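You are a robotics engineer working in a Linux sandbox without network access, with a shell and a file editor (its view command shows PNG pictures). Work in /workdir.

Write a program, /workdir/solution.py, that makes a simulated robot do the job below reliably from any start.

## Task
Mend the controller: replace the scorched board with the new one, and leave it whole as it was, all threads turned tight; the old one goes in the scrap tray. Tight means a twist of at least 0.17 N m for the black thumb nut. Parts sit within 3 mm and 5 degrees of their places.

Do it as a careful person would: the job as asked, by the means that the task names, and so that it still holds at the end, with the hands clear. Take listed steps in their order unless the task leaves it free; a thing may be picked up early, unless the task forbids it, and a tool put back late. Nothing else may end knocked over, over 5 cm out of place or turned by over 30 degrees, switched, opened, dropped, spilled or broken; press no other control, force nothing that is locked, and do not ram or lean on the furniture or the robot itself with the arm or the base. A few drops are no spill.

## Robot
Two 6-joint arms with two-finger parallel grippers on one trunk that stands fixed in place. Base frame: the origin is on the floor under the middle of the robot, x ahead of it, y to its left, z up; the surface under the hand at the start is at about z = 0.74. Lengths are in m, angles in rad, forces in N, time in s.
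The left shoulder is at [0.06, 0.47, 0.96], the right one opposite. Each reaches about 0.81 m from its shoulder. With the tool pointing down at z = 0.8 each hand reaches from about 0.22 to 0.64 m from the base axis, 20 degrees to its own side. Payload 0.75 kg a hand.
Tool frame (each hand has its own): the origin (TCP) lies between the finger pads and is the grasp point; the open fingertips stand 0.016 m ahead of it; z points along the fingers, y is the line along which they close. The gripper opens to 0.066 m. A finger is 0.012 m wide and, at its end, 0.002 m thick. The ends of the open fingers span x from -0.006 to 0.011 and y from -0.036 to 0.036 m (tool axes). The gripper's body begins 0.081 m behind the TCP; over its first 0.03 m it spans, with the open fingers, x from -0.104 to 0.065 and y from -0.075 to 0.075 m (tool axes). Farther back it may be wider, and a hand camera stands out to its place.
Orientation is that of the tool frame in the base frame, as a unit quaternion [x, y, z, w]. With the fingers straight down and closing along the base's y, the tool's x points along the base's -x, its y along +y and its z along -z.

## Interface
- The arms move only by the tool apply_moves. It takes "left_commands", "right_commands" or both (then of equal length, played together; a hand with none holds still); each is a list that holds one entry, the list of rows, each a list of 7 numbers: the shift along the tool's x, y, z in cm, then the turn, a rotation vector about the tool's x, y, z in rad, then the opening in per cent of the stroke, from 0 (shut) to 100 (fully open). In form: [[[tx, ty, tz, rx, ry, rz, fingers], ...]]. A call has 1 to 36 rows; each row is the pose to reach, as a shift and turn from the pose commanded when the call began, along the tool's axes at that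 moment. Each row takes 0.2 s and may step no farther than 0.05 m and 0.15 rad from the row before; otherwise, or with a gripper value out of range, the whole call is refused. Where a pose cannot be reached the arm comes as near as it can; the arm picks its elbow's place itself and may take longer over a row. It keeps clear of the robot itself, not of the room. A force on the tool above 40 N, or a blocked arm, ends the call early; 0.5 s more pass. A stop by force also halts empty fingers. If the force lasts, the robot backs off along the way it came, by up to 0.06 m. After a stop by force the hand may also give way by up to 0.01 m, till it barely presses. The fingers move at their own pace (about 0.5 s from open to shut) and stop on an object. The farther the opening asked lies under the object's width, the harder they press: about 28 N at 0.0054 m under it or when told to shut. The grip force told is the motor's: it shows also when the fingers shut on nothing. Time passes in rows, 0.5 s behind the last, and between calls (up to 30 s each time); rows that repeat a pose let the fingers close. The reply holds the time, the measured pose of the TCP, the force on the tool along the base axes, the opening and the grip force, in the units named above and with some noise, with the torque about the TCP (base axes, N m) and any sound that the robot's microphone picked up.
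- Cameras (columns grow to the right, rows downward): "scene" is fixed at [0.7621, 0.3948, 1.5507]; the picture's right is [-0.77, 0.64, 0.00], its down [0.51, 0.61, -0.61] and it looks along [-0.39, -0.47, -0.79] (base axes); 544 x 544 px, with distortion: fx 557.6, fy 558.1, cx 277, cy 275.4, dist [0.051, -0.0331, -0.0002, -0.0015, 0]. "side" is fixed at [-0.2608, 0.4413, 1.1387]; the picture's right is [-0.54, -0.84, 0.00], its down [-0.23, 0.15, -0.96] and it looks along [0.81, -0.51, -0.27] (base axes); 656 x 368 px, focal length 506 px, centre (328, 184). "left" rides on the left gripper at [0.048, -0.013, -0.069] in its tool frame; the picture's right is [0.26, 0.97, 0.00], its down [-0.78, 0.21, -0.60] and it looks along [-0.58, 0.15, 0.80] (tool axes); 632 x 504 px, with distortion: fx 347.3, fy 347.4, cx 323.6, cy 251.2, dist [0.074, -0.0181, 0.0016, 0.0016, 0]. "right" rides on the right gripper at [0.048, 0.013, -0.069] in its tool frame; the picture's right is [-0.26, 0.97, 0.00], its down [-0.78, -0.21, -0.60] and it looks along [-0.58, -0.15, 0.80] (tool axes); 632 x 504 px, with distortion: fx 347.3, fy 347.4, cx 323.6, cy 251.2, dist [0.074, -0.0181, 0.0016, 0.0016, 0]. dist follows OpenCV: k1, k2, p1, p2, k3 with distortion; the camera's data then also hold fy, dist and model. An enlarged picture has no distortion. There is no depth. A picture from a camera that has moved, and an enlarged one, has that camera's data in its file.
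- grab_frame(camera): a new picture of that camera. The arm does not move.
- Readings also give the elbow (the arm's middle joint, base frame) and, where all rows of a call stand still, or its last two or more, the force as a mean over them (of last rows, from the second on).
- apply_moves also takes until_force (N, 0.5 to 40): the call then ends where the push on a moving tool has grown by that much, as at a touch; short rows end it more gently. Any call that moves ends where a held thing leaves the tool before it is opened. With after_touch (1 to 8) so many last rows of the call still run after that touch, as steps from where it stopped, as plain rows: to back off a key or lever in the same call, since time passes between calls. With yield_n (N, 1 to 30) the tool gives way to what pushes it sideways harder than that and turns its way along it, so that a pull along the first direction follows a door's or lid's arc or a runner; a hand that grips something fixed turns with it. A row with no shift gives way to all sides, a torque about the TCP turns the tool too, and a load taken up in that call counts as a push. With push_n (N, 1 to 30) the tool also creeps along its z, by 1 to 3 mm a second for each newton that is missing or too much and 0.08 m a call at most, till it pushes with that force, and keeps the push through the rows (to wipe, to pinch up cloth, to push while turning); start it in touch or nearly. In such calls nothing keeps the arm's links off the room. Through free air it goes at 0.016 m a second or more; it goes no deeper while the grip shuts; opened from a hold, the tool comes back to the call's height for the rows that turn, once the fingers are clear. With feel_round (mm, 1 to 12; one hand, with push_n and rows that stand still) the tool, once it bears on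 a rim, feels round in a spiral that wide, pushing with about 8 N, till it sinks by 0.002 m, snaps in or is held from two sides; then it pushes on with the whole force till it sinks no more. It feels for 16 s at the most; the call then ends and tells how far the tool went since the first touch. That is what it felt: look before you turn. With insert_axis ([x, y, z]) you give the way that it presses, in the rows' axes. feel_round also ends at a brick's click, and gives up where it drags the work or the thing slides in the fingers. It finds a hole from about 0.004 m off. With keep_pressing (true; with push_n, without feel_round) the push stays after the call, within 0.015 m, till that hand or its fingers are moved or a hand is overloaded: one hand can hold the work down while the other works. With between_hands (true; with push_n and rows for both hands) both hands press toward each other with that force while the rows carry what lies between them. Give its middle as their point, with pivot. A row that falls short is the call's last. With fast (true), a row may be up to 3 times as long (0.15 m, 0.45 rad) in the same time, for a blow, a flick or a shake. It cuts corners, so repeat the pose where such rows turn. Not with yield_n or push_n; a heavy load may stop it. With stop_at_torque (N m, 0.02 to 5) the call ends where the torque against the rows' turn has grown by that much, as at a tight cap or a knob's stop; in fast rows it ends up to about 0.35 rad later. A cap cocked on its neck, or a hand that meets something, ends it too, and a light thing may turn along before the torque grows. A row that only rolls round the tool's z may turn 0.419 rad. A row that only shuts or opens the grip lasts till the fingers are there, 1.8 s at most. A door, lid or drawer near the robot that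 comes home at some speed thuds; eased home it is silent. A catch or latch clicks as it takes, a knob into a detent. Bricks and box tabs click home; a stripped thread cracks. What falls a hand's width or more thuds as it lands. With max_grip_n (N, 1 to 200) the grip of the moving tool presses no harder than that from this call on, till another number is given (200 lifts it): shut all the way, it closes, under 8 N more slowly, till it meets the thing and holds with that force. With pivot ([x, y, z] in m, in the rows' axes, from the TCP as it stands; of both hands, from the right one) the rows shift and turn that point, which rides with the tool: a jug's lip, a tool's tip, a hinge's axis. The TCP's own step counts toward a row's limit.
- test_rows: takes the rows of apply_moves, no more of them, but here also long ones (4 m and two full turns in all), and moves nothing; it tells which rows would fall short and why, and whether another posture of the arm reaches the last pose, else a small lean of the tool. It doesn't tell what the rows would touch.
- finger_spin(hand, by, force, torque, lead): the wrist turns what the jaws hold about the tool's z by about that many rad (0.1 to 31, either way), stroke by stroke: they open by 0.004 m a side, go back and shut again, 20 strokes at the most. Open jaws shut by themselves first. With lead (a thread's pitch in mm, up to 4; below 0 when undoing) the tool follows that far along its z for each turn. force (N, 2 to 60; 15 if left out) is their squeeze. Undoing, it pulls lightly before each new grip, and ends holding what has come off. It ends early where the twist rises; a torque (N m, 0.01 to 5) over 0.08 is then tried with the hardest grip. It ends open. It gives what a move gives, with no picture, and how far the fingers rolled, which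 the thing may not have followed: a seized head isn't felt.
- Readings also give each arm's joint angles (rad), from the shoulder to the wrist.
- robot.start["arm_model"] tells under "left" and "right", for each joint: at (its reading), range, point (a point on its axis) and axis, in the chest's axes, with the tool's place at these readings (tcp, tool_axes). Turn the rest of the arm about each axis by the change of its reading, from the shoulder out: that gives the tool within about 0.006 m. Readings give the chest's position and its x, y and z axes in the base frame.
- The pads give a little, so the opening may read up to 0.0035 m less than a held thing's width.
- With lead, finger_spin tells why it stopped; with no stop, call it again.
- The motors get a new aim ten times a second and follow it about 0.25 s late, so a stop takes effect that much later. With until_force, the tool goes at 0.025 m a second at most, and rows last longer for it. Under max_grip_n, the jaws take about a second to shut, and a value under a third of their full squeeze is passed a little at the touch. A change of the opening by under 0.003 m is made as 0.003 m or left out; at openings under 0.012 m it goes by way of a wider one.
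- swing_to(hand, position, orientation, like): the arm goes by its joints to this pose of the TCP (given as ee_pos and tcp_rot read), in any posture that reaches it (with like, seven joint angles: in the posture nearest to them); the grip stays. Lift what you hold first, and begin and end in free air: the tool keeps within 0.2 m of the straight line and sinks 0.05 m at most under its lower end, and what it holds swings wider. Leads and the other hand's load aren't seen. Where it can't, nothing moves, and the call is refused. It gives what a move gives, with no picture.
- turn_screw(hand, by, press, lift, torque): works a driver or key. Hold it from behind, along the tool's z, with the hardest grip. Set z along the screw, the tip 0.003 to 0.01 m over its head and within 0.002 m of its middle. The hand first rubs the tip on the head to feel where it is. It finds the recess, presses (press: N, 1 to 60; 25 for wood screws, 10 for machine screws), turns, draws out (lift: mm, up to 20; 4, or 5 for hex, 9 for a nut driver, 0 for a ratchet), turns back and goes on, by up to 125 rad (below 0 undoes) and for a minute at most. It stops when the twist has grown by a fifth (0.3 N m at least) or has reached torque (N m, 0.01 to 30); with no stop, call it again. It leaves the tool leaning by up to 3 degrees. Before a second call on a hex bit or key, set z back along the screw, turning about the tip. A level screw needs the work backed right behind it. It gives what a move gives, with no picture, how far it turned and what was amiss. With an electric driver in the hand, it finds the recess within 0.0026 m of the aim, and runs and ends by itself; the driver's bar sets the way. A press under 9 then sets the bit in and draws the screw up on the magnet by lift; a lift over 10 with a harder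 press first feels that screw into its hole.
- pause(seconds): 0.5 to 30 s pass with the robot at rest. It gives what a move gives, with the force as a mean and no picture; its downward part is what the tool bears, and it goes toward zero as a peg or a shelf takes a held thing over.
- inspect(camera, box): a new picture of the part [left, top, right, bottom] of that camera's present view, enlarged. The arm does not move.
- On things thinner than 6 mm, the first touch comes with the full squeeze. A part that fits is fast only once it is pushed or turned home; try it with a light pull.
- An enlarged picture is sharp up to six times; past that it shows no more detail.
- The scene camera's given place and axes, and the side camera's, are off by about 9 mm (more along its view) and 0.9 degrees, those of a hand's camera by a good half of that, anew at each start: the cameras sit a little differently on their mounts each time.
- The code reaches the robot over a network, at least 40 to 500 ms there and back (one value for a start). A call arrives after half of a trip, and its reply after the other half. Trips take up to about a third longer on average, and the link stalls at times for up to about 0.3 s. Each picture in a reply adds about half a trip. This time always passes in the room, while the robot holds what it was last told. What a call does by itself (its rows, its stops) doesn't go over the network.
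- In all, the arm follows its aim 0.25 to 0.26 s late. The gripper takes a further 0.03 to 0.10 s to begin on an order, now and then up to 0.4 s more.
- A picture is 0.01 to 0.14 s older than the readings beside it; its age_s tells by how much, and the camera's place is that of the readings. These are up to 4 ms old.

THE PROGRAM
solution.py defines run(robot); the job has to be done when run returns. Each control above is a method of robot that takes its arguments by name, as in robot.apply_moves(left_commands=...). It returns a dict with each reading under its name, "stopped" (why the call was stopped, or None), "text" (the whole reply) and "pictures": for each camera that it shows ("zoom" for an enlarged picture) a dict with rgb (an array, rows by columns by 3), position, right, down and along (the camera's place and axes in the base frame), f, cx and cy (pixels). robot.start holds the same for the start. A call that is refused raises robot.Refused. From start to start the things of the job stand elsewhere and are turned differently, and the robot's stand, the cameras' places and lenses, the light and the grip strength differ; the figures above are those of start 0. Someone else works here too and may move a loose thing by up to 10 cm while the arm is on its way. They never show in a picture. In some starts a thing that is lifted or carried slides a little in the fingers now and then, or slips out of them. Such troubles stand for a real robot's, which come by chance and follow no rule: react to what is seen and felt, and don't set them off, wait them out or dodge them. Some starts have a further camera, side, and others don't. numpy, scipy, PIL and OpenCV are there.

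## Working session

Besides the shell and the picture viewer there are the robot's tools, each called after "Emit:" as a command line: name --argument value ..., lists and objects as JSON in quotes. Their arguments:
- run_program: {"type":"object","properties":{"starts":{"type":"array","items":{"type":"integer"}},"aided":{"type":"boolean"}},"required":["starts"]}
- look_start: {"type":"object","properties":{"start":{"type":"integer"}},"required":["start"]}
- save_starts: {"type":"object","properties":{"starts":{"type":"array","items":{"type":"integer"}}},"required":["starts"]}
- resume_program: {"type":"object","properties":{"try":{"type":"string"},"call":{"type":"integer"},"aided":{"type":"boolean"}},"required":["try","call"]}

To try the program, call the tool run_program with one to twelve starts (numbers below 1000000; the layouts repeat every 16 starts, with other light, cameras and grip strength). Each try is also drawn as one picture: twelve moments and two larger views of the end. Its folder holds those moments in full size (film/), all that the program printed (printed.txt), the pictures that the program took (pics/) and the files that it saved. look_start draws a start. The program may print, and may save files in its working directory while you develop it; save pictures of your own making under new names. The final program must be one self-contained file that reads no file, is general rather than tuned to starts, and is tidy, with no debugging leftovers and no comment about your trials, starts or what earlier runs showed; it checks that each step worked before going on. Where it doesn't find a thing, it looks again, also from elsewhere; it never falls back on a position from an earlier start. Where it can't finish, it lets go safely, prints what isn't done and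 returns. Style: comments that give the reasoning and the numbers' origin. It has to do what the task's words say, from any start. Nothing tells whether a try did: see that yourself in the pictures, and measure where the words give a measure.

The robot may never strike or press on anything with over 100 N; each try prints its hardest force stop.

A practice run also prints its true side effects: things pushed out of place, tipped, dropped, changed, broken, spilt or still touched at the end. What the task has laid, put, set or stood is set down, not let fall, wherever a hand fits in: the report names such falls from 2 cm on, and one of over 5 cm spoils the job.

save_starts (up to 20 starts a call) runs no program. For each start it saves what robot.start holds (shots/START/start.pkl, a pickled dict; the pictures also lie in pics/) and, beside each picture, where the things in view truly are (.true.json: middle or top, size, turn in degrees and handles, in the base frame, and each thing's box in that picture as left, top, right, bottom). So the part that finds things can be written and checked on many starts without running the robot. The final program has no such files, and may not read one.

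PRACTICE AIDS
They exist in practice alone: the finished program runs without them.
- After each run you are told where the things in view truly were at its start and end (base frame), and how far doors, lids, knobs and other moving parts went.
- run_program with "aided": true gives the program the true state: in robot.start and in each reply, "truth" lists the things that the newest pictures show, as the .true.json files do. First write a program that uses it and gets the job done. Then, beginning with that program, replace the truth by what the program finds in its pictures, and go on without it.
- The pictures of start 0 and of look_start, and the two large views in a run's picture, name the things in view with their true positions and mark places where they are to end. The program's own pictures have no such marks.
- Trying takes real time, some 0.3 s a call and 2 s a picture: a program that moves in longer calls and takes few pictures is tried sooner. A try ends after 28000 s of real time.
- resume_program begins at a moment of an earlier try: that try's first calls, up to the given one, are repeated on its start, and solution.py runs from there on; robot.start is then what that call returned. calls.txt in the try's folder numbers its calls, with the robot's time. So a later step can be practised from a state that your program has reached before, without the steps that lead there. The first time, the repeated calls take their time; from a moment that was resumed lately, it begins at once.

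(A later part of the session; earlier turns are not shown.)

```bash
cd /workdir; sed -n 1,400p src/h_job.py
```

```text
# ---------------------------------------------------------------------------
# The job.
# ---------------------------------------------------------------------------

PITCH = 1 * MM      # of the studs' thread
THREAD = (STUD_TOP - PLINTH - HOOD_HEIGHT) * MM     # what stands out of the hood
SWING = 2.8         # rad either way that the wrist may roll, of its 3.05
ROUND_NUT = 0.034   # the fingers' opening round a nut
TRIES = 6           # at each step
# What the fingers read when they are shut on a part: its size, less the give of the pads.
NUT_WIDTH, FAN_WIDTH, POST_WIDTH = (0.017, 0.024), (0.036, 0.043), (0.004, 0.011)
BOARD_WIDTH, BOARD_THICKNESS, WALL_WIDTH = (0.033, 0.049), (0.008, 0.014), (-0.002, 0.004)
# Just above the bench the hand can lean 35 degrees to its bulky side and 42 to its camera's.
# A part that is picked up the one way and set down the other is turned up by their sum.
LEAN, TURN_UP = 35, 77


def pinch(point, heading, lean=0.0, flipped=False):
    """The pose that brings the middle of the pads' ends to a point (mm)."""
    return hand_down(np.array(point) * MM, heading, lean * DEG, flipped) @ at_mm(-3, 0, -10)


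def fan_grips(foot, across):
    """The fan by two of its sides, with the fingertips 3 mm above the hood."""
    return [(0.004 * abs(np.sin(heading - np.pi / 2)) + 0.0005 * abs(lean),
             pinch((0, 0, foot + HOOD_HEIGHT + 9), heading, lean))
            for heading in np.arange(4) * np.pi / 2 if across or abs(np.sin(heading)) > 0.5
            for lean in (0, -12, 12)]


def nut_grip(heading):
    """The knurled head between the fingertips, with the wrist's roll on its axis."""
    return hand_down((0, 0, 19 * MM), heading)


def nut_grips(nut):
    return [(0.002 * abs(heading), nut_grip(heading - yaw_of(nut.pose))) for heading in np.arange(-5, 7) * np.pi / 6]


def face_grips():
    """A board by its heat sink and its chips, so that its edges are free for the guides."""
    return [(0.003 * (heading < 0) + 0.0005 * abs(lean), pinch((3, 0, BOARD_HEIGHT - 10), heading, lean))
            for heading in (np.pi / 2, -np.pi / 2) for lean in (0, -10, 10, -20, 20)]


def pull_grips(x):
    """The board at x by its edges, above the guides, with the hand leaning off toward -x."""
    return [(cost, pinch((x, 0, 54), 0, lean, flipped))
            for cost, lean, flipped in ((0, 25, False), (0.006, 35, True), (0.01, 45, True))]


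def hold_grips(x):
    """The board or post at x, with the hand leaning off the other way and its bulk outward."""
    return [(cost, pinch((x, 0, 58), np.pi, lean, True)) for cost, lean in ((0, 45), (0.004, 38))]


def pinch_points(part):
    """The points (mm) and headings by which a leaning hand can take a part as it lies: the nut
    by its head, the hood by its fan, or by an end wall where it lies on the fan."""
    if part.size[0] < 0.02:
        y, z = {0: (0, 10.5), 52: (1, 13), 90: (4, 12.3), 180: (0, 8.5)}[part.lie]
        return [((0, y * abs(np.sin(heading)), z), heading)
                for heading in np.arange(-180, 180, 90 if part.lie % 180 else 30) * DEG]
    return {0: [((0, 0, 71), heading) for heading in np.arange(4) * np.pi / 2],
            90: [((0, 34, 38), -np.pi / 2)],
            180: [((x, 0, 62), heading) for x in (-75, 75) for heading in (-np.pi / 2, np.pi / 2)]}[part.lie]


def any_grips(part):
    """Upright fingers would brush the top of a hood that lies on its side."""
    return [(0.0002 * lean, pinch(point, heading, lean, flipped)) for point, heading in pinch_points(part)
            for lean in (0, 18, LEAN) for flipped in (False, True) if lean or part.lie != 90 or part.size[0] < 0.02]


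def jaws(part):
    """The opening round a loose part, what the fingers may read on it, and their squeeze (N)."""
    if part.size[0] < 0.02:
        return ROUND_NUT, (0.01, NUT_WIDTH[1]), 15
    return (0.03, WALL_WIDTH, 200) if part.tilt == 180 else (STROKE, FAN_WIDTH, 200)


class Job(Cell):

    def __init__(self, robot):
        super().__init__(robot)
        self.controller = self.new_thing(Thing, "controller", None, None, (78, 38, 89), 150)
        self.rest = self.new_thing(Thing, "card rest", rest_shape().join(board_shape(), REST_SEAT), REST_MARKS,
                                   (30, 35, 58), 120, 1.5)
        self.tray = self.new_thing(Thing, "scrap tray", tray_shape(), TRAY_MARKS, (75, 55, 28), 70, 3)
        self.hood = self.new_thing(Part, "hood", loose_hood_shape(), HOOD_LIES, 120)
        self.nuts = [self.new_thing(Part, f"{side} nut", nut_shape(), NUT_LIES, 24, 2) for side in ("left", "right")]
        self.old = self.new_thing(Thing, "scorched board", board_shape(0), None, (9, 23, 50), 60)
        self.new = self.new_thing(Thing, "new board", board_shape(1), None, (9, 23, 50), 60)
        self.controller.weight = 6.5
        self.nuts_on, self.hood_on, self.boards = {0: 0.0, 1: 0.0}, True, {0: 0, 1: 0, 2: 0}
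        self.facing, self.slot = np.eye(4), None
        self.overview, self.home, self.workplace = [], None, None
        self.dress()

    def dress(self):
        """Makes the controller's model what the controller now is."""
        if self.hood_on:
            self.controller.shape, self.controller.marks = shut_shape(self.nuts_on), SHUT_MARKS
        else:
            self.controller.shape = Shape().join(open_shape(self.boards), self.facing)
            self.controller.marks = OPEN_MARKS

    def seat(self, slot):
        return self.facing @ BOARD_SEATS[slot]

    # ----- looking round and planning -----

    def survey(self):
        """Between them the views show every part of the bench clear of the fingers. If something
        isn't found, the next round looks from farther ahead and farther out."""
        pictures, further = self.overview, 0.005 * len(self.overview)
        self.left.move(hand_down((0.3, 0.34, BENCH + 0.3)), 0.03, STROKE)
        for hand in (self.right, self.left):
            for x, y, heading, lean in ((0.36, 0.3, -0.3, -0.4), (0.3, 0.15, -0.3, 0), (0.25, 0.03, 0.3, 0),
                                        (0.3, 0.15, 0.3, -0.4)):
                place = (x + 0.6 * further, (y + further) * hand.side, BENCH + 0.3)
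                hand.move(hand_down(place, -heading * hand.side, lean), 0.02, STROKE)
                hand.knows_fingers = hand.knows_fingers or hand.find_fingers()
                pictures.append(hand.photo())
            hand.move(hand_down((0.3, 0.34 * hand.side, BENCH + 0.28)), 0.03)
            if not hand.knows_fingers:
                raise Upset(f"the {hand.name} camera doesn't show its fingers")
        for thing in (self.controller, self.rest, self.tray):
            self.estimate.set(thing.name, (0.4, 0, -np.pi / 2), (1, 1, 1))
            fits = [fit for fit in (self.search(picture, thing, 0.55) for picture in pictures) if fit]
            if not fits:
                raise Upset(f"the {thing.name} isn't found")
            best = max(fits, key=lambda fit: fit.merit)
            self.adopt(best, thing)
            for fit in fits:
                if fit is not best:
                    self.look(fit.picture, thing)
        for picture in pictures:
            self.chart.add(picture, self.standing())

    def carrier(self, place, heights):
        """How well, by which hand and with which grip the controller can be brought to a place."""
        options = []
        for hand in (self.right, self.left):
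            for cost, grip in fan_grips(PLINTH, True):
                if min(hand.ease(at @ grip) for at in (self.controller.pose, place)) > 0:
                    worth = min(self.comfort(hand, at @ grip, heights, STROKE) for at in (self.controller.pose, place))
                    swing = abs(hand.angles_for(place @ grip)[5] - hand.angles_for(self.controller.pose @ grip)[5])
                    # Past half a metre out, the shoulder is near its limit with this load.
                    strain = sum(max(hand.overhang(at @ grip) - 0.5, 0) for at in (self.controller.pose, place))
                    options.append((worth - cost - 0.02 * (swing > np.pi) - 0.15 * strain, hand, grip))
        return max(options, key=lambda option: option[0], default=(-1, None, None))

    def needs(self):
        """The work at the controller: each a hand, the poses that would do, and its opening."""
        return ([(self.right, [(0, seat @ nut_grip(np.pi / 2))], ROUND_NUT) for seat in NUT_SEATS]
                + [(self.left, pull_grips(x), STROKE) for x in (SLOTS[2], SLOTS[0])]
                + [(self.right, hold_grips(x), STROKE) for x in (STUD_X, SLOTS[2])])

    def plan(self):
        """Picks where to work. Both hands have to get at the controller, and each reaches only
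        a little past the middle, so it may have to be drawn nearer."""
        here = self.controller.pose
        others = self.standing(self.controller)
        heights = self.chart.heights(others)
        places = [flat(x, y, BENCH, yaw * DEG) for x in np.arange(0.24, 0.5, 0.015)
                  for y in np.arange(-0.15, 0.07, 0.015) for yaw in range(-120, -44, 15)]
        costs = [0.008 + 0.02 * norm(gap(here, at)[:3]) + 0.004 * abs(yaw_of(at) + np.pi / 2) for at in places]
        best, choice = NO_WAY, None
        for cost, place in sorted(zip([0] + costs, [here] + places), key=lambda item: item[0]):
            if cost and heights[self.chart.footprint(self.controller, 0.02, place)].any():
                continue
            worth = AMPLE
            for hand, goals, opening in self.needs():
                if worth - cost > best:
                    worth = min(worth, self.choose(hand, place, goals, opening, (), heights)[0])
            if cost and worth - cost > best:
                # Carry it low: a way over other things counts against a place.
                way = [pose(here[:3, 3] + share * gap(here, place)[:3], rot(gap(here, place)[3:] * share) @ here[:3, :3])
                       for share in (0.25, 0.5, 0.75)]
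                over = max(heights[self.chart.footprint(self.controller, 0.005, at)].max() for at in way)
                worth = min(worth, self.carrier(place, heights)[0] + 0.01) - 0.3 * over
            if worth - cost > best:
                best, choice = worth - cost, place
        if choice is None:
            raise Trouble("there is no room where both hands could work")
        print('plan', best, tw(here), tw(choice))  #dbg
        return choice

    def bring_near(self):
        if self.controller.stands:
            self.workplace = self.plan()
        self.move_controller(self.workplace)

    def move_controller(self, place):
        """Carries it by the fan, a finger's width above the bench."""
        hand = next((hand for hand in (self.right, self.left) if hand.held is self.controller), None)
        if hand is None:
            if norm(gap(self.controller.pose, place) * (1, 1, 1, 0.1, 0.1, 0.1)) < 0.008:
                return
            _, hand, grip = self.carrier(place, self.chart.heights(self.standing(self.controller)))
            if hand is None:
                raise Trouble("no hand can carry the controller to its place")
            self.withdraw(self.left if hand is self.right else self.right)
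            self.reach_for(hand, self.controller, [(0, grip)], STROKE, [(0.06, 0.006), (0.022, 0.002), (0, 0.0012)])
            self.clasp(hand, FAN_WIDTH)
            if self.home is None:
                self.home = self.controller.pose
            hand.hold(self.controller, inv(grip))
            hand.move(raised(hand.pose, 0.014), 0.003)
            hand.check_grasp()
        self.set_down(hand, place)
        self.chart.add(self.find(hand, self.controller).picture, self.standing())

    def workspace(self):
        """Points that the hands will take up while they change the board."""
        middle, spare = self.controller.pose, self.rest.pose @ REST_SEAT
        work = [(hand, middle @ self.choose(hand, middle, goals, opening, [self.controller])[1])
                for hand, goals, opening in self.needs()[2:]]
        work.append((self.right, spare @ self.choose(self.right, spare, face_grips(), 0.03, [self.rest])[1]))
        return np.vstack([carry(at, np.vstack([hand.body, hand.finger_points(0.03)])) for hand, at in work])

    def parking(self, part, takers, busy):
        """The bare spot nearest to the controller that holds none of the busy points, and where
        each of the takers (a hand and its grips) gets at a part. The margins shrink until there
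        is one; if there is none even then, it gives None."""
        middle, small = self.controller.pose, part is not self.hood
        spots = [flat(x, y, BENCH, yaw * DEG) for x in np.arange(0.22, 0.6, 0.015) for y in np.arange(-0.5, 0.12, 0.015)
                 for yaw in range(-180, 180, 30)]
        spots.sort(key=lambda at: norm(at[:3, 3] - middle[:3, 3])
                   + 0.03 * abs(wrap(yaw_of(at) - (0 if small else yaw_of(middle)))))
        for margin, slack in ((0.04, 0), (0.025, 0), (0.012, 0), (0.01, 0.008)):
            heights = self.chart.heights(self.standing(part), slack)
            for spot in spots:
                if heights[self.chart.cells(spot[None, :3, 3])] or heights[self.chart.footprint(part, margin, spot)].any():
                    continue
                if not part.covers(busy, margin / 2, spot) and all(
                        self.choose(hand, raised(spot, rise), grips, STROKE, (), heights)[0] > margin / 2
                        for rise in (0, 0.1) for hand, grips in takers):
                    return spot
        return None

    def park(self, hand, wishes=(), busy=np.zeros((0, 3))):
        """Sets a part down, if it can where the right hand gets at it by the first of the wished
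        sets of grips, else by the next."""
        holder = hand, [(0, inv(hand.grasp))]
        for takers in [[holder, (self.right, grips)] for grips in wishes] + [[holder]]:
            spot = self.parking(hand.held, takers, busy)
            print('  parking', len(takers), spot is not None and tw(spot), 'cpu %.0f' % time.process_time())  #dbg
            if spot is not None:
                return self.set_down(hand, spot)
        raise Trouble(f"there is no bare spot for the {hand.held.name}")

    # ----- picking up loose parts, however they have come to lie -----

    def next_grips(self, part):
        """The right hand's grips for fitting a part, or for turning it up if it is tipped."""
        if part.lie:
            return [(0, pinch(point, heading, LEAN, True)) for point, heading in pinch_points(part)
                    if part.lie == 180 or np.sin(heading) < -0.9]
        if part is not self.hood:
            return nut_grips(part)
        return [(cost + np.clip(0.02 - self.right.ease(self.controller.pose @ HOOD_SEAT @ grip), 0, 0.04), grip)
                for cost, grip in fan_grips(0, False)]

    def take(self, hand, part, grips, slack=0.0):
        """Picks a part up, if the hand gets at it by any of the grips."""
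        opening, width, force = jaws(part)
        heights = self.chart.heights(self.standing(part), slack)
        if self.choose(hand, part.pose, grips, opening, (), heights)[0] < NO_WAY:
            return False
        self.withdraw(self.left if hand is self.right else self.right)
        grip = self.reach_for(hand, part, grips, opening, [(0.07, 0.006), (0.02, 0.0015), (0, 0.0008)], heights)
        print('  take', hand.name, part.name, part.tilt, slack, tw(part.pose), tw(grip))  #dbg
        self.clasp(hand, width, force)
        hand.hold(part, inv(grip))
        hand.move(raised(hand.pose, 0.02))
        hand.check_grasp()
        return True

    def turn_up(self, part):
        """Tips the model of the held part, so that it will be set down that way."""
        hand = self.right
        # Upside down it is alike from every side that it can be taken from.
        x, y, _ = inv(hand.first_grasp)[:3, 2]
        own = hand.grasp @ flat(0, 0, 0, np.arctan2(y, x) + np.pi / 2) @ part.frame
        part.lay(max(part.tilt - TURN_UP, 0))
        hand.hold(part, own @ inv(part.frame))

    def fetch(self, part):
        """Takes a loose part in the right hand, upright. One that is tipped is first turned up.
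        One that is hard to get at is first brought into the open, by whichever hand can and, if
        need be, with less room to spare."""
        for _ in range(8):
            for hand in (self.right, self.left):
                if hand.held:
                    self.park(hand, (self.next_grips(part), any_grips(part)))
                    part.lost = True
            if part.lost:
                self.locate(part)
            if self.take(self.right, part, self.next_grips(part)):
                if not part.tilt:
                    return
                self.turn_up(part)
            elif not any(self.take(hand, part, any_grips(part), slack)
                         for slack in (0, 0.008, 0.016) for hand in (self.right, self.left)):
                raise Trouble(f"no hand gets at the {part.name}")
        raise Trouble(f"the {part.name} can't be stood upright")

    def stow(self, part):
        """Parks a part that has come off out of the way of the work, and the nuts so that they
        leave room for the hood. One that has fallen may stay, unless it is in the way."""
        busy = self.workspace()
        if part.stands and not part.covers(busy, 0.01, part.pose):
            return
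        if part.tilt or self.right.held is not part:
            self.fetch(part)
        if self.slot is None and part is not self.hood:
            kept = self.parking(self.hood, [(self.right, fan_grips(0, False))], busy)
            if kept is not None:
                busy = np.vstack([busy, carry(raised(kept, 0.005), block_points(*self.hood.block(0.03)))])
        self.park(self.right, busy=busy)

    # ----- taking it apart -----

    def over_nut(self, stud, height):
        """The grip of a nut that high on its stud, with the hand rolled as it is now."""
        heading = yaw_of(inv(self.controller.pose) @ self.right.pose) + np.pi
        return raised(NUT_SEATS[stud], height) @ nut_grip(heading)

    def reach_nut(self, stud):
        self.withdraw(self.left)
        grip = raised(NUT_SEATS[stud], self.nuts_on[stud]) @ nut_grip(np.pi / 2)
        self.reach_for(self.right, self.controller, [(0, grip)], ROUND_NUT, [(0.05, 0.006), (0.02, 0.002)])

    def wind_back(self, stud, to):
        """Lets go of a nut, rolls the wrist back to that angle, and centres on the nut anew."""
        hand = self.right
        hand.roll(to - hand.angles[5], ROUND_NUT)
        self.close_in(hand, self.controller, self.over_nut(stud, self.nuts_on[stud]), [(0, 0.001)])

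    def wind(self, stud, to, force, pull=0.0, **options):
        """Turns a nut until the wrist is at that angle; tells whether it got there."""
        hand, before = self.right, self.right.angles[5]
        if pull:
            self.clasp(hand, NUT_WIDTH, force)
            hand.press(-pull)
        done = hand.roll(to - before, 0, max_grip_n=force, **options)
        print('  wind %.2f M %.2f w %.4f F %.0f' % (hand.angles[5] - before, hand.torque, hand.width, hand.reply['right_grasp_force']), hand.force)  #dbg
        if not NUT_WIDTH[0] < hand.width < NUT_WIDTH[1]:
            raise Upset("the fingers missed the nut")
        self.nuts_on[stud] = np.clip(self.nuts_on[stud] - (hand.angles[5] - before) / (2 * np.pi) * PITCH, 0, THREAD)
        self.dress()
        self.controller.stirred(0.0007)
        return done

    def gauge(self, stud):
        """How high the nut in the fingers is over its seat, or None if it or the hood doesn't
        show. If the nut holds while it is pulled, that end of the controller hangs by it."""
        hand, nut, controller = self.right, self.nuts[stud], self.controller
        picture = hand.photo()
        held = hand.eye @ (hand.grasp if hand.held else inv(nut_grip(0)))
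        standing, doubt = self.estimate.expect(*self.view_of(picture, controller))
        found = (inv(standing) @ held)[:3, 3]
        caught = raised(NUT_SEATS[stud], self.nuts_on.get(stud, THREAD - PITCH))[:3, 3]
        slope = (found - caught)[2] / (caught[0] + np.sign(caught[0]) * controller.size[0])
        hanging = standing @ pose(found, rot(-EY * slope)) @ pose(-caught)
        hood = seek(picture, shut_shape({other: height for other, height in self.nuts_on.items() if other != stud}),
                    [standing, hanging], 0.003, doubt + spread(0.5 * MM, 0.006),
                    picture.fingers + Shape().join(nut.shape, held).solids)
        seat = hood.seen @ NUT_SEATS[stud]
        height = (inv(seat) @ held)[2, 3]
        fit = seek(picture, nut.shape, [seat @ pose(EZ * (height + more)) for more in ladder(0.006, 0.003)],
                   0.006, spread((0.002, 0.002, 0.01), 0.01), picture.fingers)
        print('  gauge %.2f/%d %.2f/%d' % (hood.share, hood.count, fit.share, fit.count), tw(inv(seat) @ fit.seen), 'hand %.1f rise %.1f' % (height * 1e3, (found - caught)[2] * 1e3), tw(inv(standing) @ hood.seen), self.right.force); shot(picture, hood, 'gauge')  #dbg
        return (inv(seat) @ fit.seen)[2, 3] if min(hood.share, fit.share) > 0.5 else None

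    def is_free(self, stud):
        """A light pull on the nut in the fingers: does it leave the stud? Going up reads 3 N of
        friction, and half the controller's weight adds 3 N. That and the picture have to agree."""
        hand = self.right
        held = hand.grasp if hand.held else inv(nut_grip(0))
        start = (raised(self.controller.pose @ NUT_SEATS[stud], THREAD - PITCH) @ inv(held))[2, 3]
        for lift in (0.008, 0.011, 0.012, 0.014):
            hand.ease_to(raised(hand.pose, start + lift - hand.pose[2, 3]), relax=False)
            light, height = hand.force[2] > -4.7, self.gauge(stud)
            free = light if height is None else height > THREAD + 0.002
            if height is not None and free == light:
                break
        if not free:
            hand.ease_to(raised(hand.pose, start - hand.pose[2, 3]))
        self.controller.stirred(0.001)
        return free

    def undo_nut(self, stud):
        hand, nut = self.right, self.nuts[stud]
        if self.nuts_on == {0: 0, 1: 0} and norm(gap(self.controller.pose, self.workplace)[:3]) > 0.025:
            self.bring_near()
```

```bash
cd /workdir; sed -n 401,800p src/h_job.py; cat dev/dbg2.py
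```

```text
        if stud in self.nuts_on:
            self.reach_nut(stud)
            for _ in range(12):
                self.wind_back(stud, SWING)
                # A nut that is pressed down jams at the thread's end, so draw it up toward there.
                self.wind(stud, -SWING, 15 if self.nuts_on[stud] else 200, 2.0 * (self.nuts_on[stud] > THREAD - 2.5 * PITCH))
                # Never let go of a nut that is off.
                if self.nuts_on[stud] > THREAD - 1.1 * PITCH and self.is_free(stud):
                    break
            else:
                raise Trouble(f"the {nut.name} doesn't come off")
            del self.nuts_on[stud]
            self.dress()
            hand.hold(nut, inv(nut_grip(0)))
            hand.move(raised(hand.pose, 0.015))
            hand.check_grasp()
        self.stow(nut)

    def lift_hood(self):
        hand = self.right
        if self.hood_on:
            grip = self.reach_for(hand, self.controller, fan_grips(PLINTH, False), STROKE,
                                  [(0.06, 0.006), (0.022, 0.002), (0, 0.0008)])
            self.clasp(hand, FAN_WIDTH)
            hand.hold(self.hood, inv(grip) @ HOOD_SEAT)
            self.hood_on = False
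            self.dress()
            # Straight up, until its rim is over the studs.
            start = hand.pose
            hand.ease_to(raised(start, 0.012), relax=False)
            hand.follow(hand.path(raised(start, (STUD_TOP - PLINTH + 16) * MM), 0.01), free=False)
            self.controller.stirred(0.001)
            hand.check_grasp()
        self.stow(self.hood)

    def tell_scorched(self):
        """Sound boards have bright heat sinks; the scorched one's is burnt brown."""
        fit = self.find(self.right, self.controller, 0.19)
        picture = fit.picture
        turned = Fit(picture, self.controller.shape, fit.seen @ flat(0, 0, 0, np.pi), spread(0.001, 0.01), picture.fingers)
        print('facing', fit.merit, turned.merit)  #dbg
        if turned.merit > fit.merit:
            self.facing, fit = self.facing @ flat(0, 0, 0, np.pi), turned
        fins = np.array([(x, y, BOARD_HEIGHT) for x in (2, 4, 6, 8) for y in 4.78 * np.arange(-3, 4)]) * MM
        light = np.array([np.median(picture.sample(picture.project(carry(fit.seen @ seat, fins)))[..., 0])
                          for seat in BOARD_SEATS])
        print('sinks', light)  #dbg
        if np.sort(light)[0] > 0.75 * np.sort(light)[1]:
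            raise Upset("no board looks scorched")
        self.slot = int(light.argmin())
        self.boards = {slot: int(slot != self.slot) for slot in range(3)}
        self.dress()

    def pull_board(self):
        """The socket holds with about 8 N and the open controller weighs 5.5 N, so the right
        hand keeps it down, by the last board or else by the post, while the left one pulls."""
        puller, holder, controller = self.left, self.right, self.controller
        if self.slot not in self.boards:
            return self.withdraw(holder)
        x = self.seat(self.slot)[0, 3] / MM
        last = max(self.seat(slot)[0, 3] / MM for slot in range(3))
        at_post = x == last
        pull = self.choose(puller, controller.pose, pull_grips(x), STROKE, [controller])[1]
        hold = self.choose(holder, controller.pose, hold_grips(STUD_X if at_post else last), STROKE, [controller])[1]
        self.withdraw(holder)
        self.find(puller, controller, 0.19)
        self.travel(puller, controller.pose @ pull @ at_mm(0, 0, -70))
        self.reach_for(holder, controller, [(0, hold)], 0.03 if at_post else STROKE,
                       [(0.06, 0.006), (0.025, 0.002), (0, 0.001)])
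        self.clasp(holder, POST_WIDTH if at_post else BOARD_WIDTH, 200 if at_post else 20)
        holder.press(6)
        print('  hold', holder.force, tw(gap(holder.pose, controller.pose @ hold)))  #dbg
        controller.stirred(0.002)
        self.close_in(puller, controller, pull, [(0.04, 0.004), (0.018, 0.002), (0, 0.0008)])
        self.clasp(puller, BOARD_WIDTH, 20)
        start = puller.pose
        for rise in (0.008, 0.016, 0.026, 0.036):
            puller.ease_to(raised(start, rise), relax=False)
            print('  pull', rise, tw(gap(start, puller.pose)), puller.force, puller.width, puller.heard)  #dbg
        holder.take(puller.reply)
        if puller.width < BOARD_WIDTH[0] or (puller.pose - start)[2, 3] < 0.015 or (
                holder.pose - controller.pose @ hold)[2, 3] > 0.008:
            puller.ease_to(start)
            raise Upset("the scorched board doesn't come out")
        puller.hold(self.old, inv(pull) @ self.seat(self.slot))
        del self.boards[self.slot]
        self.dress()
        puller.move(raised(start, 0.065), 0.003)
        controller.stirred(0.002)
        self.track(puller, controller)
        self.let_go(holder, 0.03 if at_post else STROKE, 0.04)
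        self.withdraw(holder)

    def lay_in_tray(self):
        """Lays the old board down, tipped as near to flat as the hand can lean."""
        hand = self.left
        self.find(hand, self.tray, 0.27)
        # Tip it away from the side that the hand is on, until the hand leans 30 degrees past upright.
        lean = np.arcsin(inv(hand.grasp)[0, 2])
        tip = np.sign(lean) * min(abs(lean) + 32 * DEG, 75 * DEG)
        lying = at_mm(-25 * np.sin(tip), 0, 5) @ pose(turn=rot(EY * tip))
        goals = [(0.002 * abs(np.sin(heading)), flat(0, 0, 0, heading) @ lying @ inv(hand.grasp))
                 for heading in np.arange(12) * np.pi / 6]
        goal = self.choose(hand, self.tray.pose, goals, 0.06, [self.tray])[1] @ hand.grasp
        self.travel(hand, raised(self.tray.pose @ goal, 0.05) @ inv(hand.grasp))
        hand.check_grasp()
        hand.move(raised(self.tray.pose @ goal, 0.007) @ inv(hand.grasp), 0.003)
        self.touch_down(hand, self.tray.pose @ goal)
        self.let_go(hand, 0.056, 0.06)

    def scrap_board(self):
        if self.left.held:
            self.lay_in_tray()
        fit = self.find(self.left, self.tray)
        self.withdraw(self.left)
        # Lying flat, the board covers a fifth of these points on the yellow floor.
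        floor = [(x, y, 4) for x in range(-60, 61, 4) for y in range(-40, 41, 4)]
        print('  tray', fit.share_of("yellow", floor))  #dbg
        if fit.share_of("yellow", floor) > 0.94:
            raise Trouble("the scorched board isn't seen in the tray")

    # ----- putting it together -----

    def take_board(self):
        hand = self.right
        fit = self.find(hand, self.rest, 0.17)
        turned = Fit(fit.picture, self.rest.shape, fit.seen @ flat(0, 0, 0, np.pi), spread(0.001, 0.01), fit.picture.fingers)
        print('facing', fit.merit, turned.merit)  #dbg
        if turned.merit > fit.merit:
            self.adopt(turned, self.rest)
        seat = self.controller.pose @ self.seat(self.slot)
        grips = [(cost + max(0, 0.015 - hand.ease(seat @ grip)), REST_SEAT @ grip) for cost, grip in face_grips()]
        grip = self.reach_for(hand, self.rest, grips, 0.028, [(0.045, 0.004), (0.022, 0.0015), (0, 0.0008)])
        self.clasp(hand, BOARD_THICKNESS)
        hand.hold(self.new, inv(grip) @ REST_SEAT)
        self.rest.shape, self.rest.size[2] = rest_shape(), 22 * MM
        hand.ease_to(raised(hand.pose, 0.03))
        self.track(hand, self.rest)

    def fit_board(self):
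        hand, controller, seat = self.right, self.controller, self.seat(self.slot)
        mouth = (GUIDE_TOP - SLOT_FLOOR) * MM
        if self.slot in self.boards:
            # It stands in its guides, but isn't home yet.
            grip = self.reach_for(hand, controller, [(cost, raised(seat, 0.004) @ grip) for cost, grip in face_grips()],
                                  0.022, [(0.045, 0.004), (0.022, 0.0015), (0, 0.0008)])
            self.clasp(hand, BOARD_THICKNESS)
            grasp = inv(grip) @ raised(seat, 0.004)
        else:
            if hand.held is not self.new:
                self.take_board()
            self.travel(hand, raised(controller.pose @ seat, 0.085) @ inv(hand.grasp))
            self.close_in(hand, controller, seat, [(0.08, 0.004), (mouth + 0.014, 0.0012), (mouth + 0.004, 0.0007)])
            self.work_in(hand, controller.pose @ seat, mouth)
            grasp = hand.grasp
            hand.hold(None, None)
            self.boards[self.slot] = 1
            self.dress()
        home = controller.pose @ seat @ inv(grasp)
        hand.heard = ""
        hand.ease_to(home, relax=False)
        for force in (10, 16, 21, 26, 30):
            hand.press(force, home)
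            print('  push', force, tw(gap(home, hand.pose)), hand.force, hand.heard)  #dbg
            if "snap" in hand.heard:
                break
        self.let_go(hand, 0.02, 0.05)
        controller.stirred(0.002)
        fit = self.track(hand, controller)
        print('  proud', self.proud(fit) * 1e3)  #dbg
        if "snap" not in hand.heard and self.proud(fit) > 0.002:
            raise Upset("the new board isn't home")

    def proud(self, fit):
        """How far the new board stands above its seat, in the picture of a fit of the controller."""
        seat = fit.seen @ self.seat(self.slot)
        board = seek(fit.picture, self.new.shape, [seat @ pose(EZ * height) for height in (0, 0.003, 0.006)],
                     0.001, spread((0.0005, 0.0005, 0.01), 0.005), fit.picture.fingers)
        return (inv(seat) @ board.seen)[2, 3]

    def fit_hood(self):
        hand, controller = self.right, self.controller
        self.fetch(self.hood)
        over = (STUD_TOP - PLINTH + 12) * MM

        def target(height):
            return raised(controller.pose @ HOOD_SEAT, height) @ inv(hand.grasp)
        # The hood hides the base from straight above, so look from a little beyond it.
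        beyond = inv(hand.grasp)[:3, 0] * (-0.045, -0.045, 0)
        self.travel(hand, raised(controller.pose @ pose(beyond) @ HOOD_SEAT, over + 0.01) @ inv(hand.grasp))
        self.close_in(hand, controller, pose(beyond) @ HOOD_SEAT, [(over + 0.01, 0.005)])
        hand.move(target(over), 0.001)
        hand.follow(hand.path(target(0.03), 0.01))
        hand.move(target(0.014), 0.0006, tries=6)
        print('  hood', tw(gap(target(0), hand.pose)), hand.force)  #dbg
        self.work_in(hand, controller.pose @ HOOD_SEAT, THREAD + 0.002)
        hand.ease_to(target(-0.003))
        print('  hood', tw(gap(target(0), hand.pose)), hand.force)  #dbg
        self.hood_on = True
        self.dress()
        self.let_go(hand, STROKE, 0.04)
        self.track(hand, controller)

    def start_nut(self, stud):
        """Half a turn, from the camera on one side of the hood to the other. From there it shows
        enough edges to aim by, and from 24 mm up the stud shows past the nut."""
        hand, controller, nut = self.right, self.controller, self.nuts[stud]
        self.fetch(nut)
        hand.hold(nut, inv(nut_grip(0)))    # it is round, so its turn in the fingers doesn't count
        for _ in range(3):
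            self.travel(hand, raised(controller.pose @ NUT_SEATS[stud], THREAD + 0.024) @ nut_grip(np.pi / 2), within=0.003)
            self.track(hand, controller)
            end = hand.angles[5]
            hand.roll(max(end - np.pi, -SWING) - end)
            seat = self.over_nut(stud, 0) @ inv(nut_grip(0))
            self.close_in(hand, controller, seat, [(THREAD + 0.024, 0.0015)])
            hand.move(raised(controller.pose @ seat, THREAD + 0.004) @ inv(hand.grasp), 0.0007, tries=7)
            print('  aim', tw(inv(controller.pose @ seat) @ hand.pose @ hand.grasp), end)  #dbg
            hand.ease_to(raised(controller.pose @ seat, THREAD - 0.003) @ inv(hand.grasp), relax=False)
            print('  on', tw(inv(controller.pose @ seat) @ hand.pose @ hand.grasp), hand.force)  #dbg
            hand.roll(end - hand.angles[5])
            if not self.is_free(stud):
                hand.hold(None, None)
                self.nuts_on[stud] = THREAD - PITCH
                self.dress()
                return
        raise Upset(f"the {nut.name} doesn't take its thread")

    def fit_nut(self, stud):
        hand, nut = self.right, self.nuts[stud]
        if stud in self.nuts_on:
            self.reach_nut(stud)
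        else:
            self.start_nut(stud)
        # It runs down with next to no torque, until it meets the hood.
        for _ in range(10):
            self.wind_back(stud, -SWING)
            if not self.wind(stud, SWING, 18, stop_at_torque=0.06):
                break
        else:
            raise Upset(f"the {nut.name} doesn't run down")
        if self.nuts_on[stud] > 1.5 * PITCH and (self.gauge(stud) or 0) > 1.5 * PITCH:
            self.undo_nut(stud)
            raise Upset(f"the {nut.name} jams short of the hood")
        self.nuts_on[stud] = 0.0
        # Tight is 0.17 N m. Ask for a quarter more, or for less where the fingers slip under that.
        for torque in (0.21, 0.21, 0.195, 0.18, 0.18, 0.175):
            self.wind_back(stud, -1.0)
            if not self.wind(stud, 0.4, 200, step=0.07, stop_at_torque=torque):
                break
        else:
            raise Upset(f"the {nut.name} doesn't get tight")
        self.let_go(hand, ROUND_NUT, 0.03)

    def put_back(self):
        if self.home is not None:
            self.move_controller(self.home)
        self.count_nuts()
        for hand in (self.right, self.left):
            self.withdraw(hand)
        if len(self.nuts_on) < 2:
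            raise Trouble("a nut isn't seen on its stud")

    # ----- the steps, and what to do when one goes wrong -----

    def steps(self):
        return [("look round", self.survey),
                ("bring the controller within reach", self.bring_near),
                ("undo the left nut", lambda: self.undo_nut(0)),
                ("undo the right nut", lambda: self.undo_nut(1)),
                ("lift off the hood", self.lift_hood),
                ("tell which board is scorched", self.tell_scorched),
                ("pull the scorched board", self.pull_board),
                ("lay it in the scrap tray", self.scrap_board),
                ("fit the new board", self.fit_board),
                ("put the hood on", self.fit_hood),
                ("tighten the left nut", lambda: self.fit_nut(0)),
                ("tighten the right nut", lambda: self.fit_nut(1)),
                ("put the controller back in its place", self.put_back)]

    def nearer(self, point):
        """The hand to look at a point with; the other one is taken aside."""
        hand, other = sorted((self.right, self.left), key=lambda hand: (
            hand.held is self.hood, point[1] * hand.side < 0.1 * (hand is self.left)))
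        self.withdraw(other)
        return hand

    def locate(self, thing):
        """Searches the bench for a thing that has got away, outward from where it was. How a
        part lies shows only from near by, and best at a slant."""
        last = thing.middle
        points = [np.array((x, y, BENCH)) for x in (0.26, 0.39, 0.52) for y in (-0.4, -0.2, 0, 0.2, 0.4)]
        for point in sorted([last] + points, key=lambda point: norm(point - last)):
            if not self.spot(self.view(self.nearer(point), point, 0.33), thing, 0.3 + norm(point - last)):
                continue
            for slant in (0.4, 0):
                picture = self.view(self.nearer(thing.middle), thing.middle, 0.11 + 2 * thing.size[0], slant)
                thing.lost = True
                if self.spot(picture, thing, 0.03):
                    print('  located', thing.name, thing.tilt, tw(thing.pose))  #dbg
                    return self.withdraw(self.left)
        raise Trouble(f"the {thing.name} isn't found")

    def count_nuts(self):
        """A nut that has got away may be on its stud, and one that should be there may be gone."""
        fit = self.find(self.nearer(self.controller.middle), self.controller)
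        for stud, nut in enumerate(self.nuts):
            seat = raised(NUT_SEATS[stud], self.nuts_on.get(stud, THREAD))
            head = carry(seat, np.array(NUT_MARKS["dark"]) * MM)
            if hidden(fit.picture.fingers, np.zeros(3), carry(fit.seen, head)).any():
                continue
            dark = fit.share_of("dark", head / MM)
            print('  count', stud, dark)  #dbg
            if dark > 0.7 and nut.lost:
                self.nuts_on[stud], nut.stands, nut.lost = THREAD - PITCH, False, False
            elif dark < 0.3 and stud in self.nuts_on:
                del self.nuts_on[stud]
                nut.put(self.controller.pose @ seat, 0.03)
                nut.lost = True
        self.dress()

    def back_off(self):
        """Notes what has fallen, lets go of what is fixed, and gets the hands clear."""
        for hand in (self.right, self.left):
            hand.take(self.robot.pause(seconds=0.5))
            if hand.held and hand.width < 0.003:
                print('DROP', hand.held.name, tw(hand.pose @ hand.grasp))  #dbg
                hand.held.put(hand.pose @ hand.grasp, 0.03)
                hand.held.lost = True
                hand.hold(None, None)
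            if not hand.held and hand.opening == 0:
                hand.press(0)
                hand.grip(min(hand.width + 0.014, STROKE))
            if hand.pose[2, 3] < BENCH + 0.14:
                hand.move(raised(hand.pose, 0.03) if hand.held else hand.pose @ pose(-EZ * 0.05))

    def recover(self):
        self.back_off()
        if self.workplace is not None and self.hood_on and self.controller.stands and not self.right.held:
            self.count_nuts()
        for thing in self.standing():
            if thing.lost:
                if thing.marks is None:
                    raise Trouble(f"the {thing.name} has fallen")
                self.locate(thing)

    def attempt(self, step):
        for tries_left in reversed(range(TRIES)):
            try:
                if tries_left < TRIES - 1:
                    self.recover()
                return step()
            except Upset as upset:
                if not tries_left:
                    raise Trouble(upset) from upset
                print(f"Trying again, since {upset}.")

    def give_up(self):
        """Sets down what the hands hold, and takes them aside."""
        with suppress(Upset):
            self.back_off()
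        for hand in (self.right, self.left):
            with suppress(Upset, Trouble):
                if hand.held is self.controller:
                    self.set_down(hand, self.home)
                elif hand.held:
                    self.park(hand)
            with suppress(Upset):
                self.withdraw(hand)


def run(robot):
    job = Job(robot)
    steps = job.steps()
    for number, (_, step) in enumerate(steps):
        try:
            job.attempt(step)
        except Trouble as trouble:
            job.give_up()
            print(f"Stopped, since {trouble}. Not done: {'; '.join(name for name, _ in steps[number:])}.")
            return
    print("The new board is in, both nuts are tight, and the scorched board lies in the scrap tray.")

import pickle, builtins, io, time, traceback
np.set_printoptions(precision=1, suppress=True, linewidth=250)
CALLS=[0];SHOT=[0]
def print(*a,**k):
    with open('log.txt','a') as f: builtins.print(*a,file=f,**k)
def tw(p):
    t=to_twist(p) if np.shape(p)==(4,4) else np.array(p)
    return '[%.1f %.1f %.1f | %.1f %.1f %.1f]'%tuple(t*[1e3,1e3,1e3,1/DEG,1/DEG,1/DEG])
def shot(picture,fit,tag):
    im=np.ascontiguousarray(picture.rgb[:,:,::-1])
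    if fit is not None and hasattr(fit,'hits') and len(fit.hits)==len(fit.trace.pixels):
        for p,h in zip(fit.trace.pixels,fit.hits): im[int(round(p[1])),int(round(p[0]))]=(0,255,0) if h else (0,0,255)
    if fit is not None: open('seen.txt','a').write('%d %s %s\n'%(SHOT[0]+1,tag.replace(' ','_'),' '.join('%.6f'%v for v in to_twist(fit.seen))))
    SHOT[0]+=1;cv2.imwrite('s%03d_c%d_%s.jpg'%(SHOT[0],CALLS[0],tag.replace(' ','_')),im,[1,92])
class Proxy:
    def __init__(s,r): s.r=r;s.start=r.start;s.Refused=r.Refused;s.t=0
    def __getattr__(s,n):
        def f(**k):
            out=getattr(s.r,n)(**k);CALLS[0]+=1;s.t=out.get('t',s.t)
            if n=='apply_moves':
                if out['stopped']: print('  STOP',CALLS[0],out['stopped'][:150])
                h=[l for l in out['text'].splitlines() if 'heard' in l]
                if h: print('  HEARD',CALLS[0],h)
            return out
        return f
class P(pickle.Pickler):
    def persistent_id(s,o):
        if isinstance(o,Proxy): return 'robot'
        if isinstance(o,type) and globals().get(o.__name__) is o and o.__module__==Job.__module__: return o.__name__
def checkpoint(job,name):
    if job.__dict__.get('step_no',0): job.overview=[]
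    with open(name,'wb') as f: P(f).dump((job,CALLS[0]))
def thaw(path,robot):
    class U(pickle.Unpickler):
        def persistent_load(s,i): return robot if i=='robot' else globals()[i]
    job,CALLS[0]=U(open(path,'rb')).load()
    if 'mend' in globals(): mend(job)
    return job
_attempt=Job.attempt
def attempt(job,step,*a,**k):
    n=job.__dict__.get('step_no',0);checkpoint(job,'ck%d.pkl'%n);print('=== step',n,job.steps()[n][0],'call',CALLS[0],'t',job.robot.t,'cpu %.0f'%time.process_time())
    _attempt(job,step,*a,**k);job.step_no=n+1
Job.attempt=attempt
def run(robot):
    robot=Proxy(robot)
    job=thaw(RESUME,robot) if RESUME else Job(robot)
    try:
        for name,step in job.steps()[job.__dict__.get('step_no',0):UNTIL]: job.attempt(step)
        checkpoint(job,'ck%d.pkl'%job.step_no);print('=== end',job.step_no,'call',CALLS[0],'t',robot.t)
        if 'extra' in globals(): extra(job)
    except Exception: print(traceback.format_exc()[-900:]);builtins.print('FAILED at step',job.__dict__.get('step_no',0))
```

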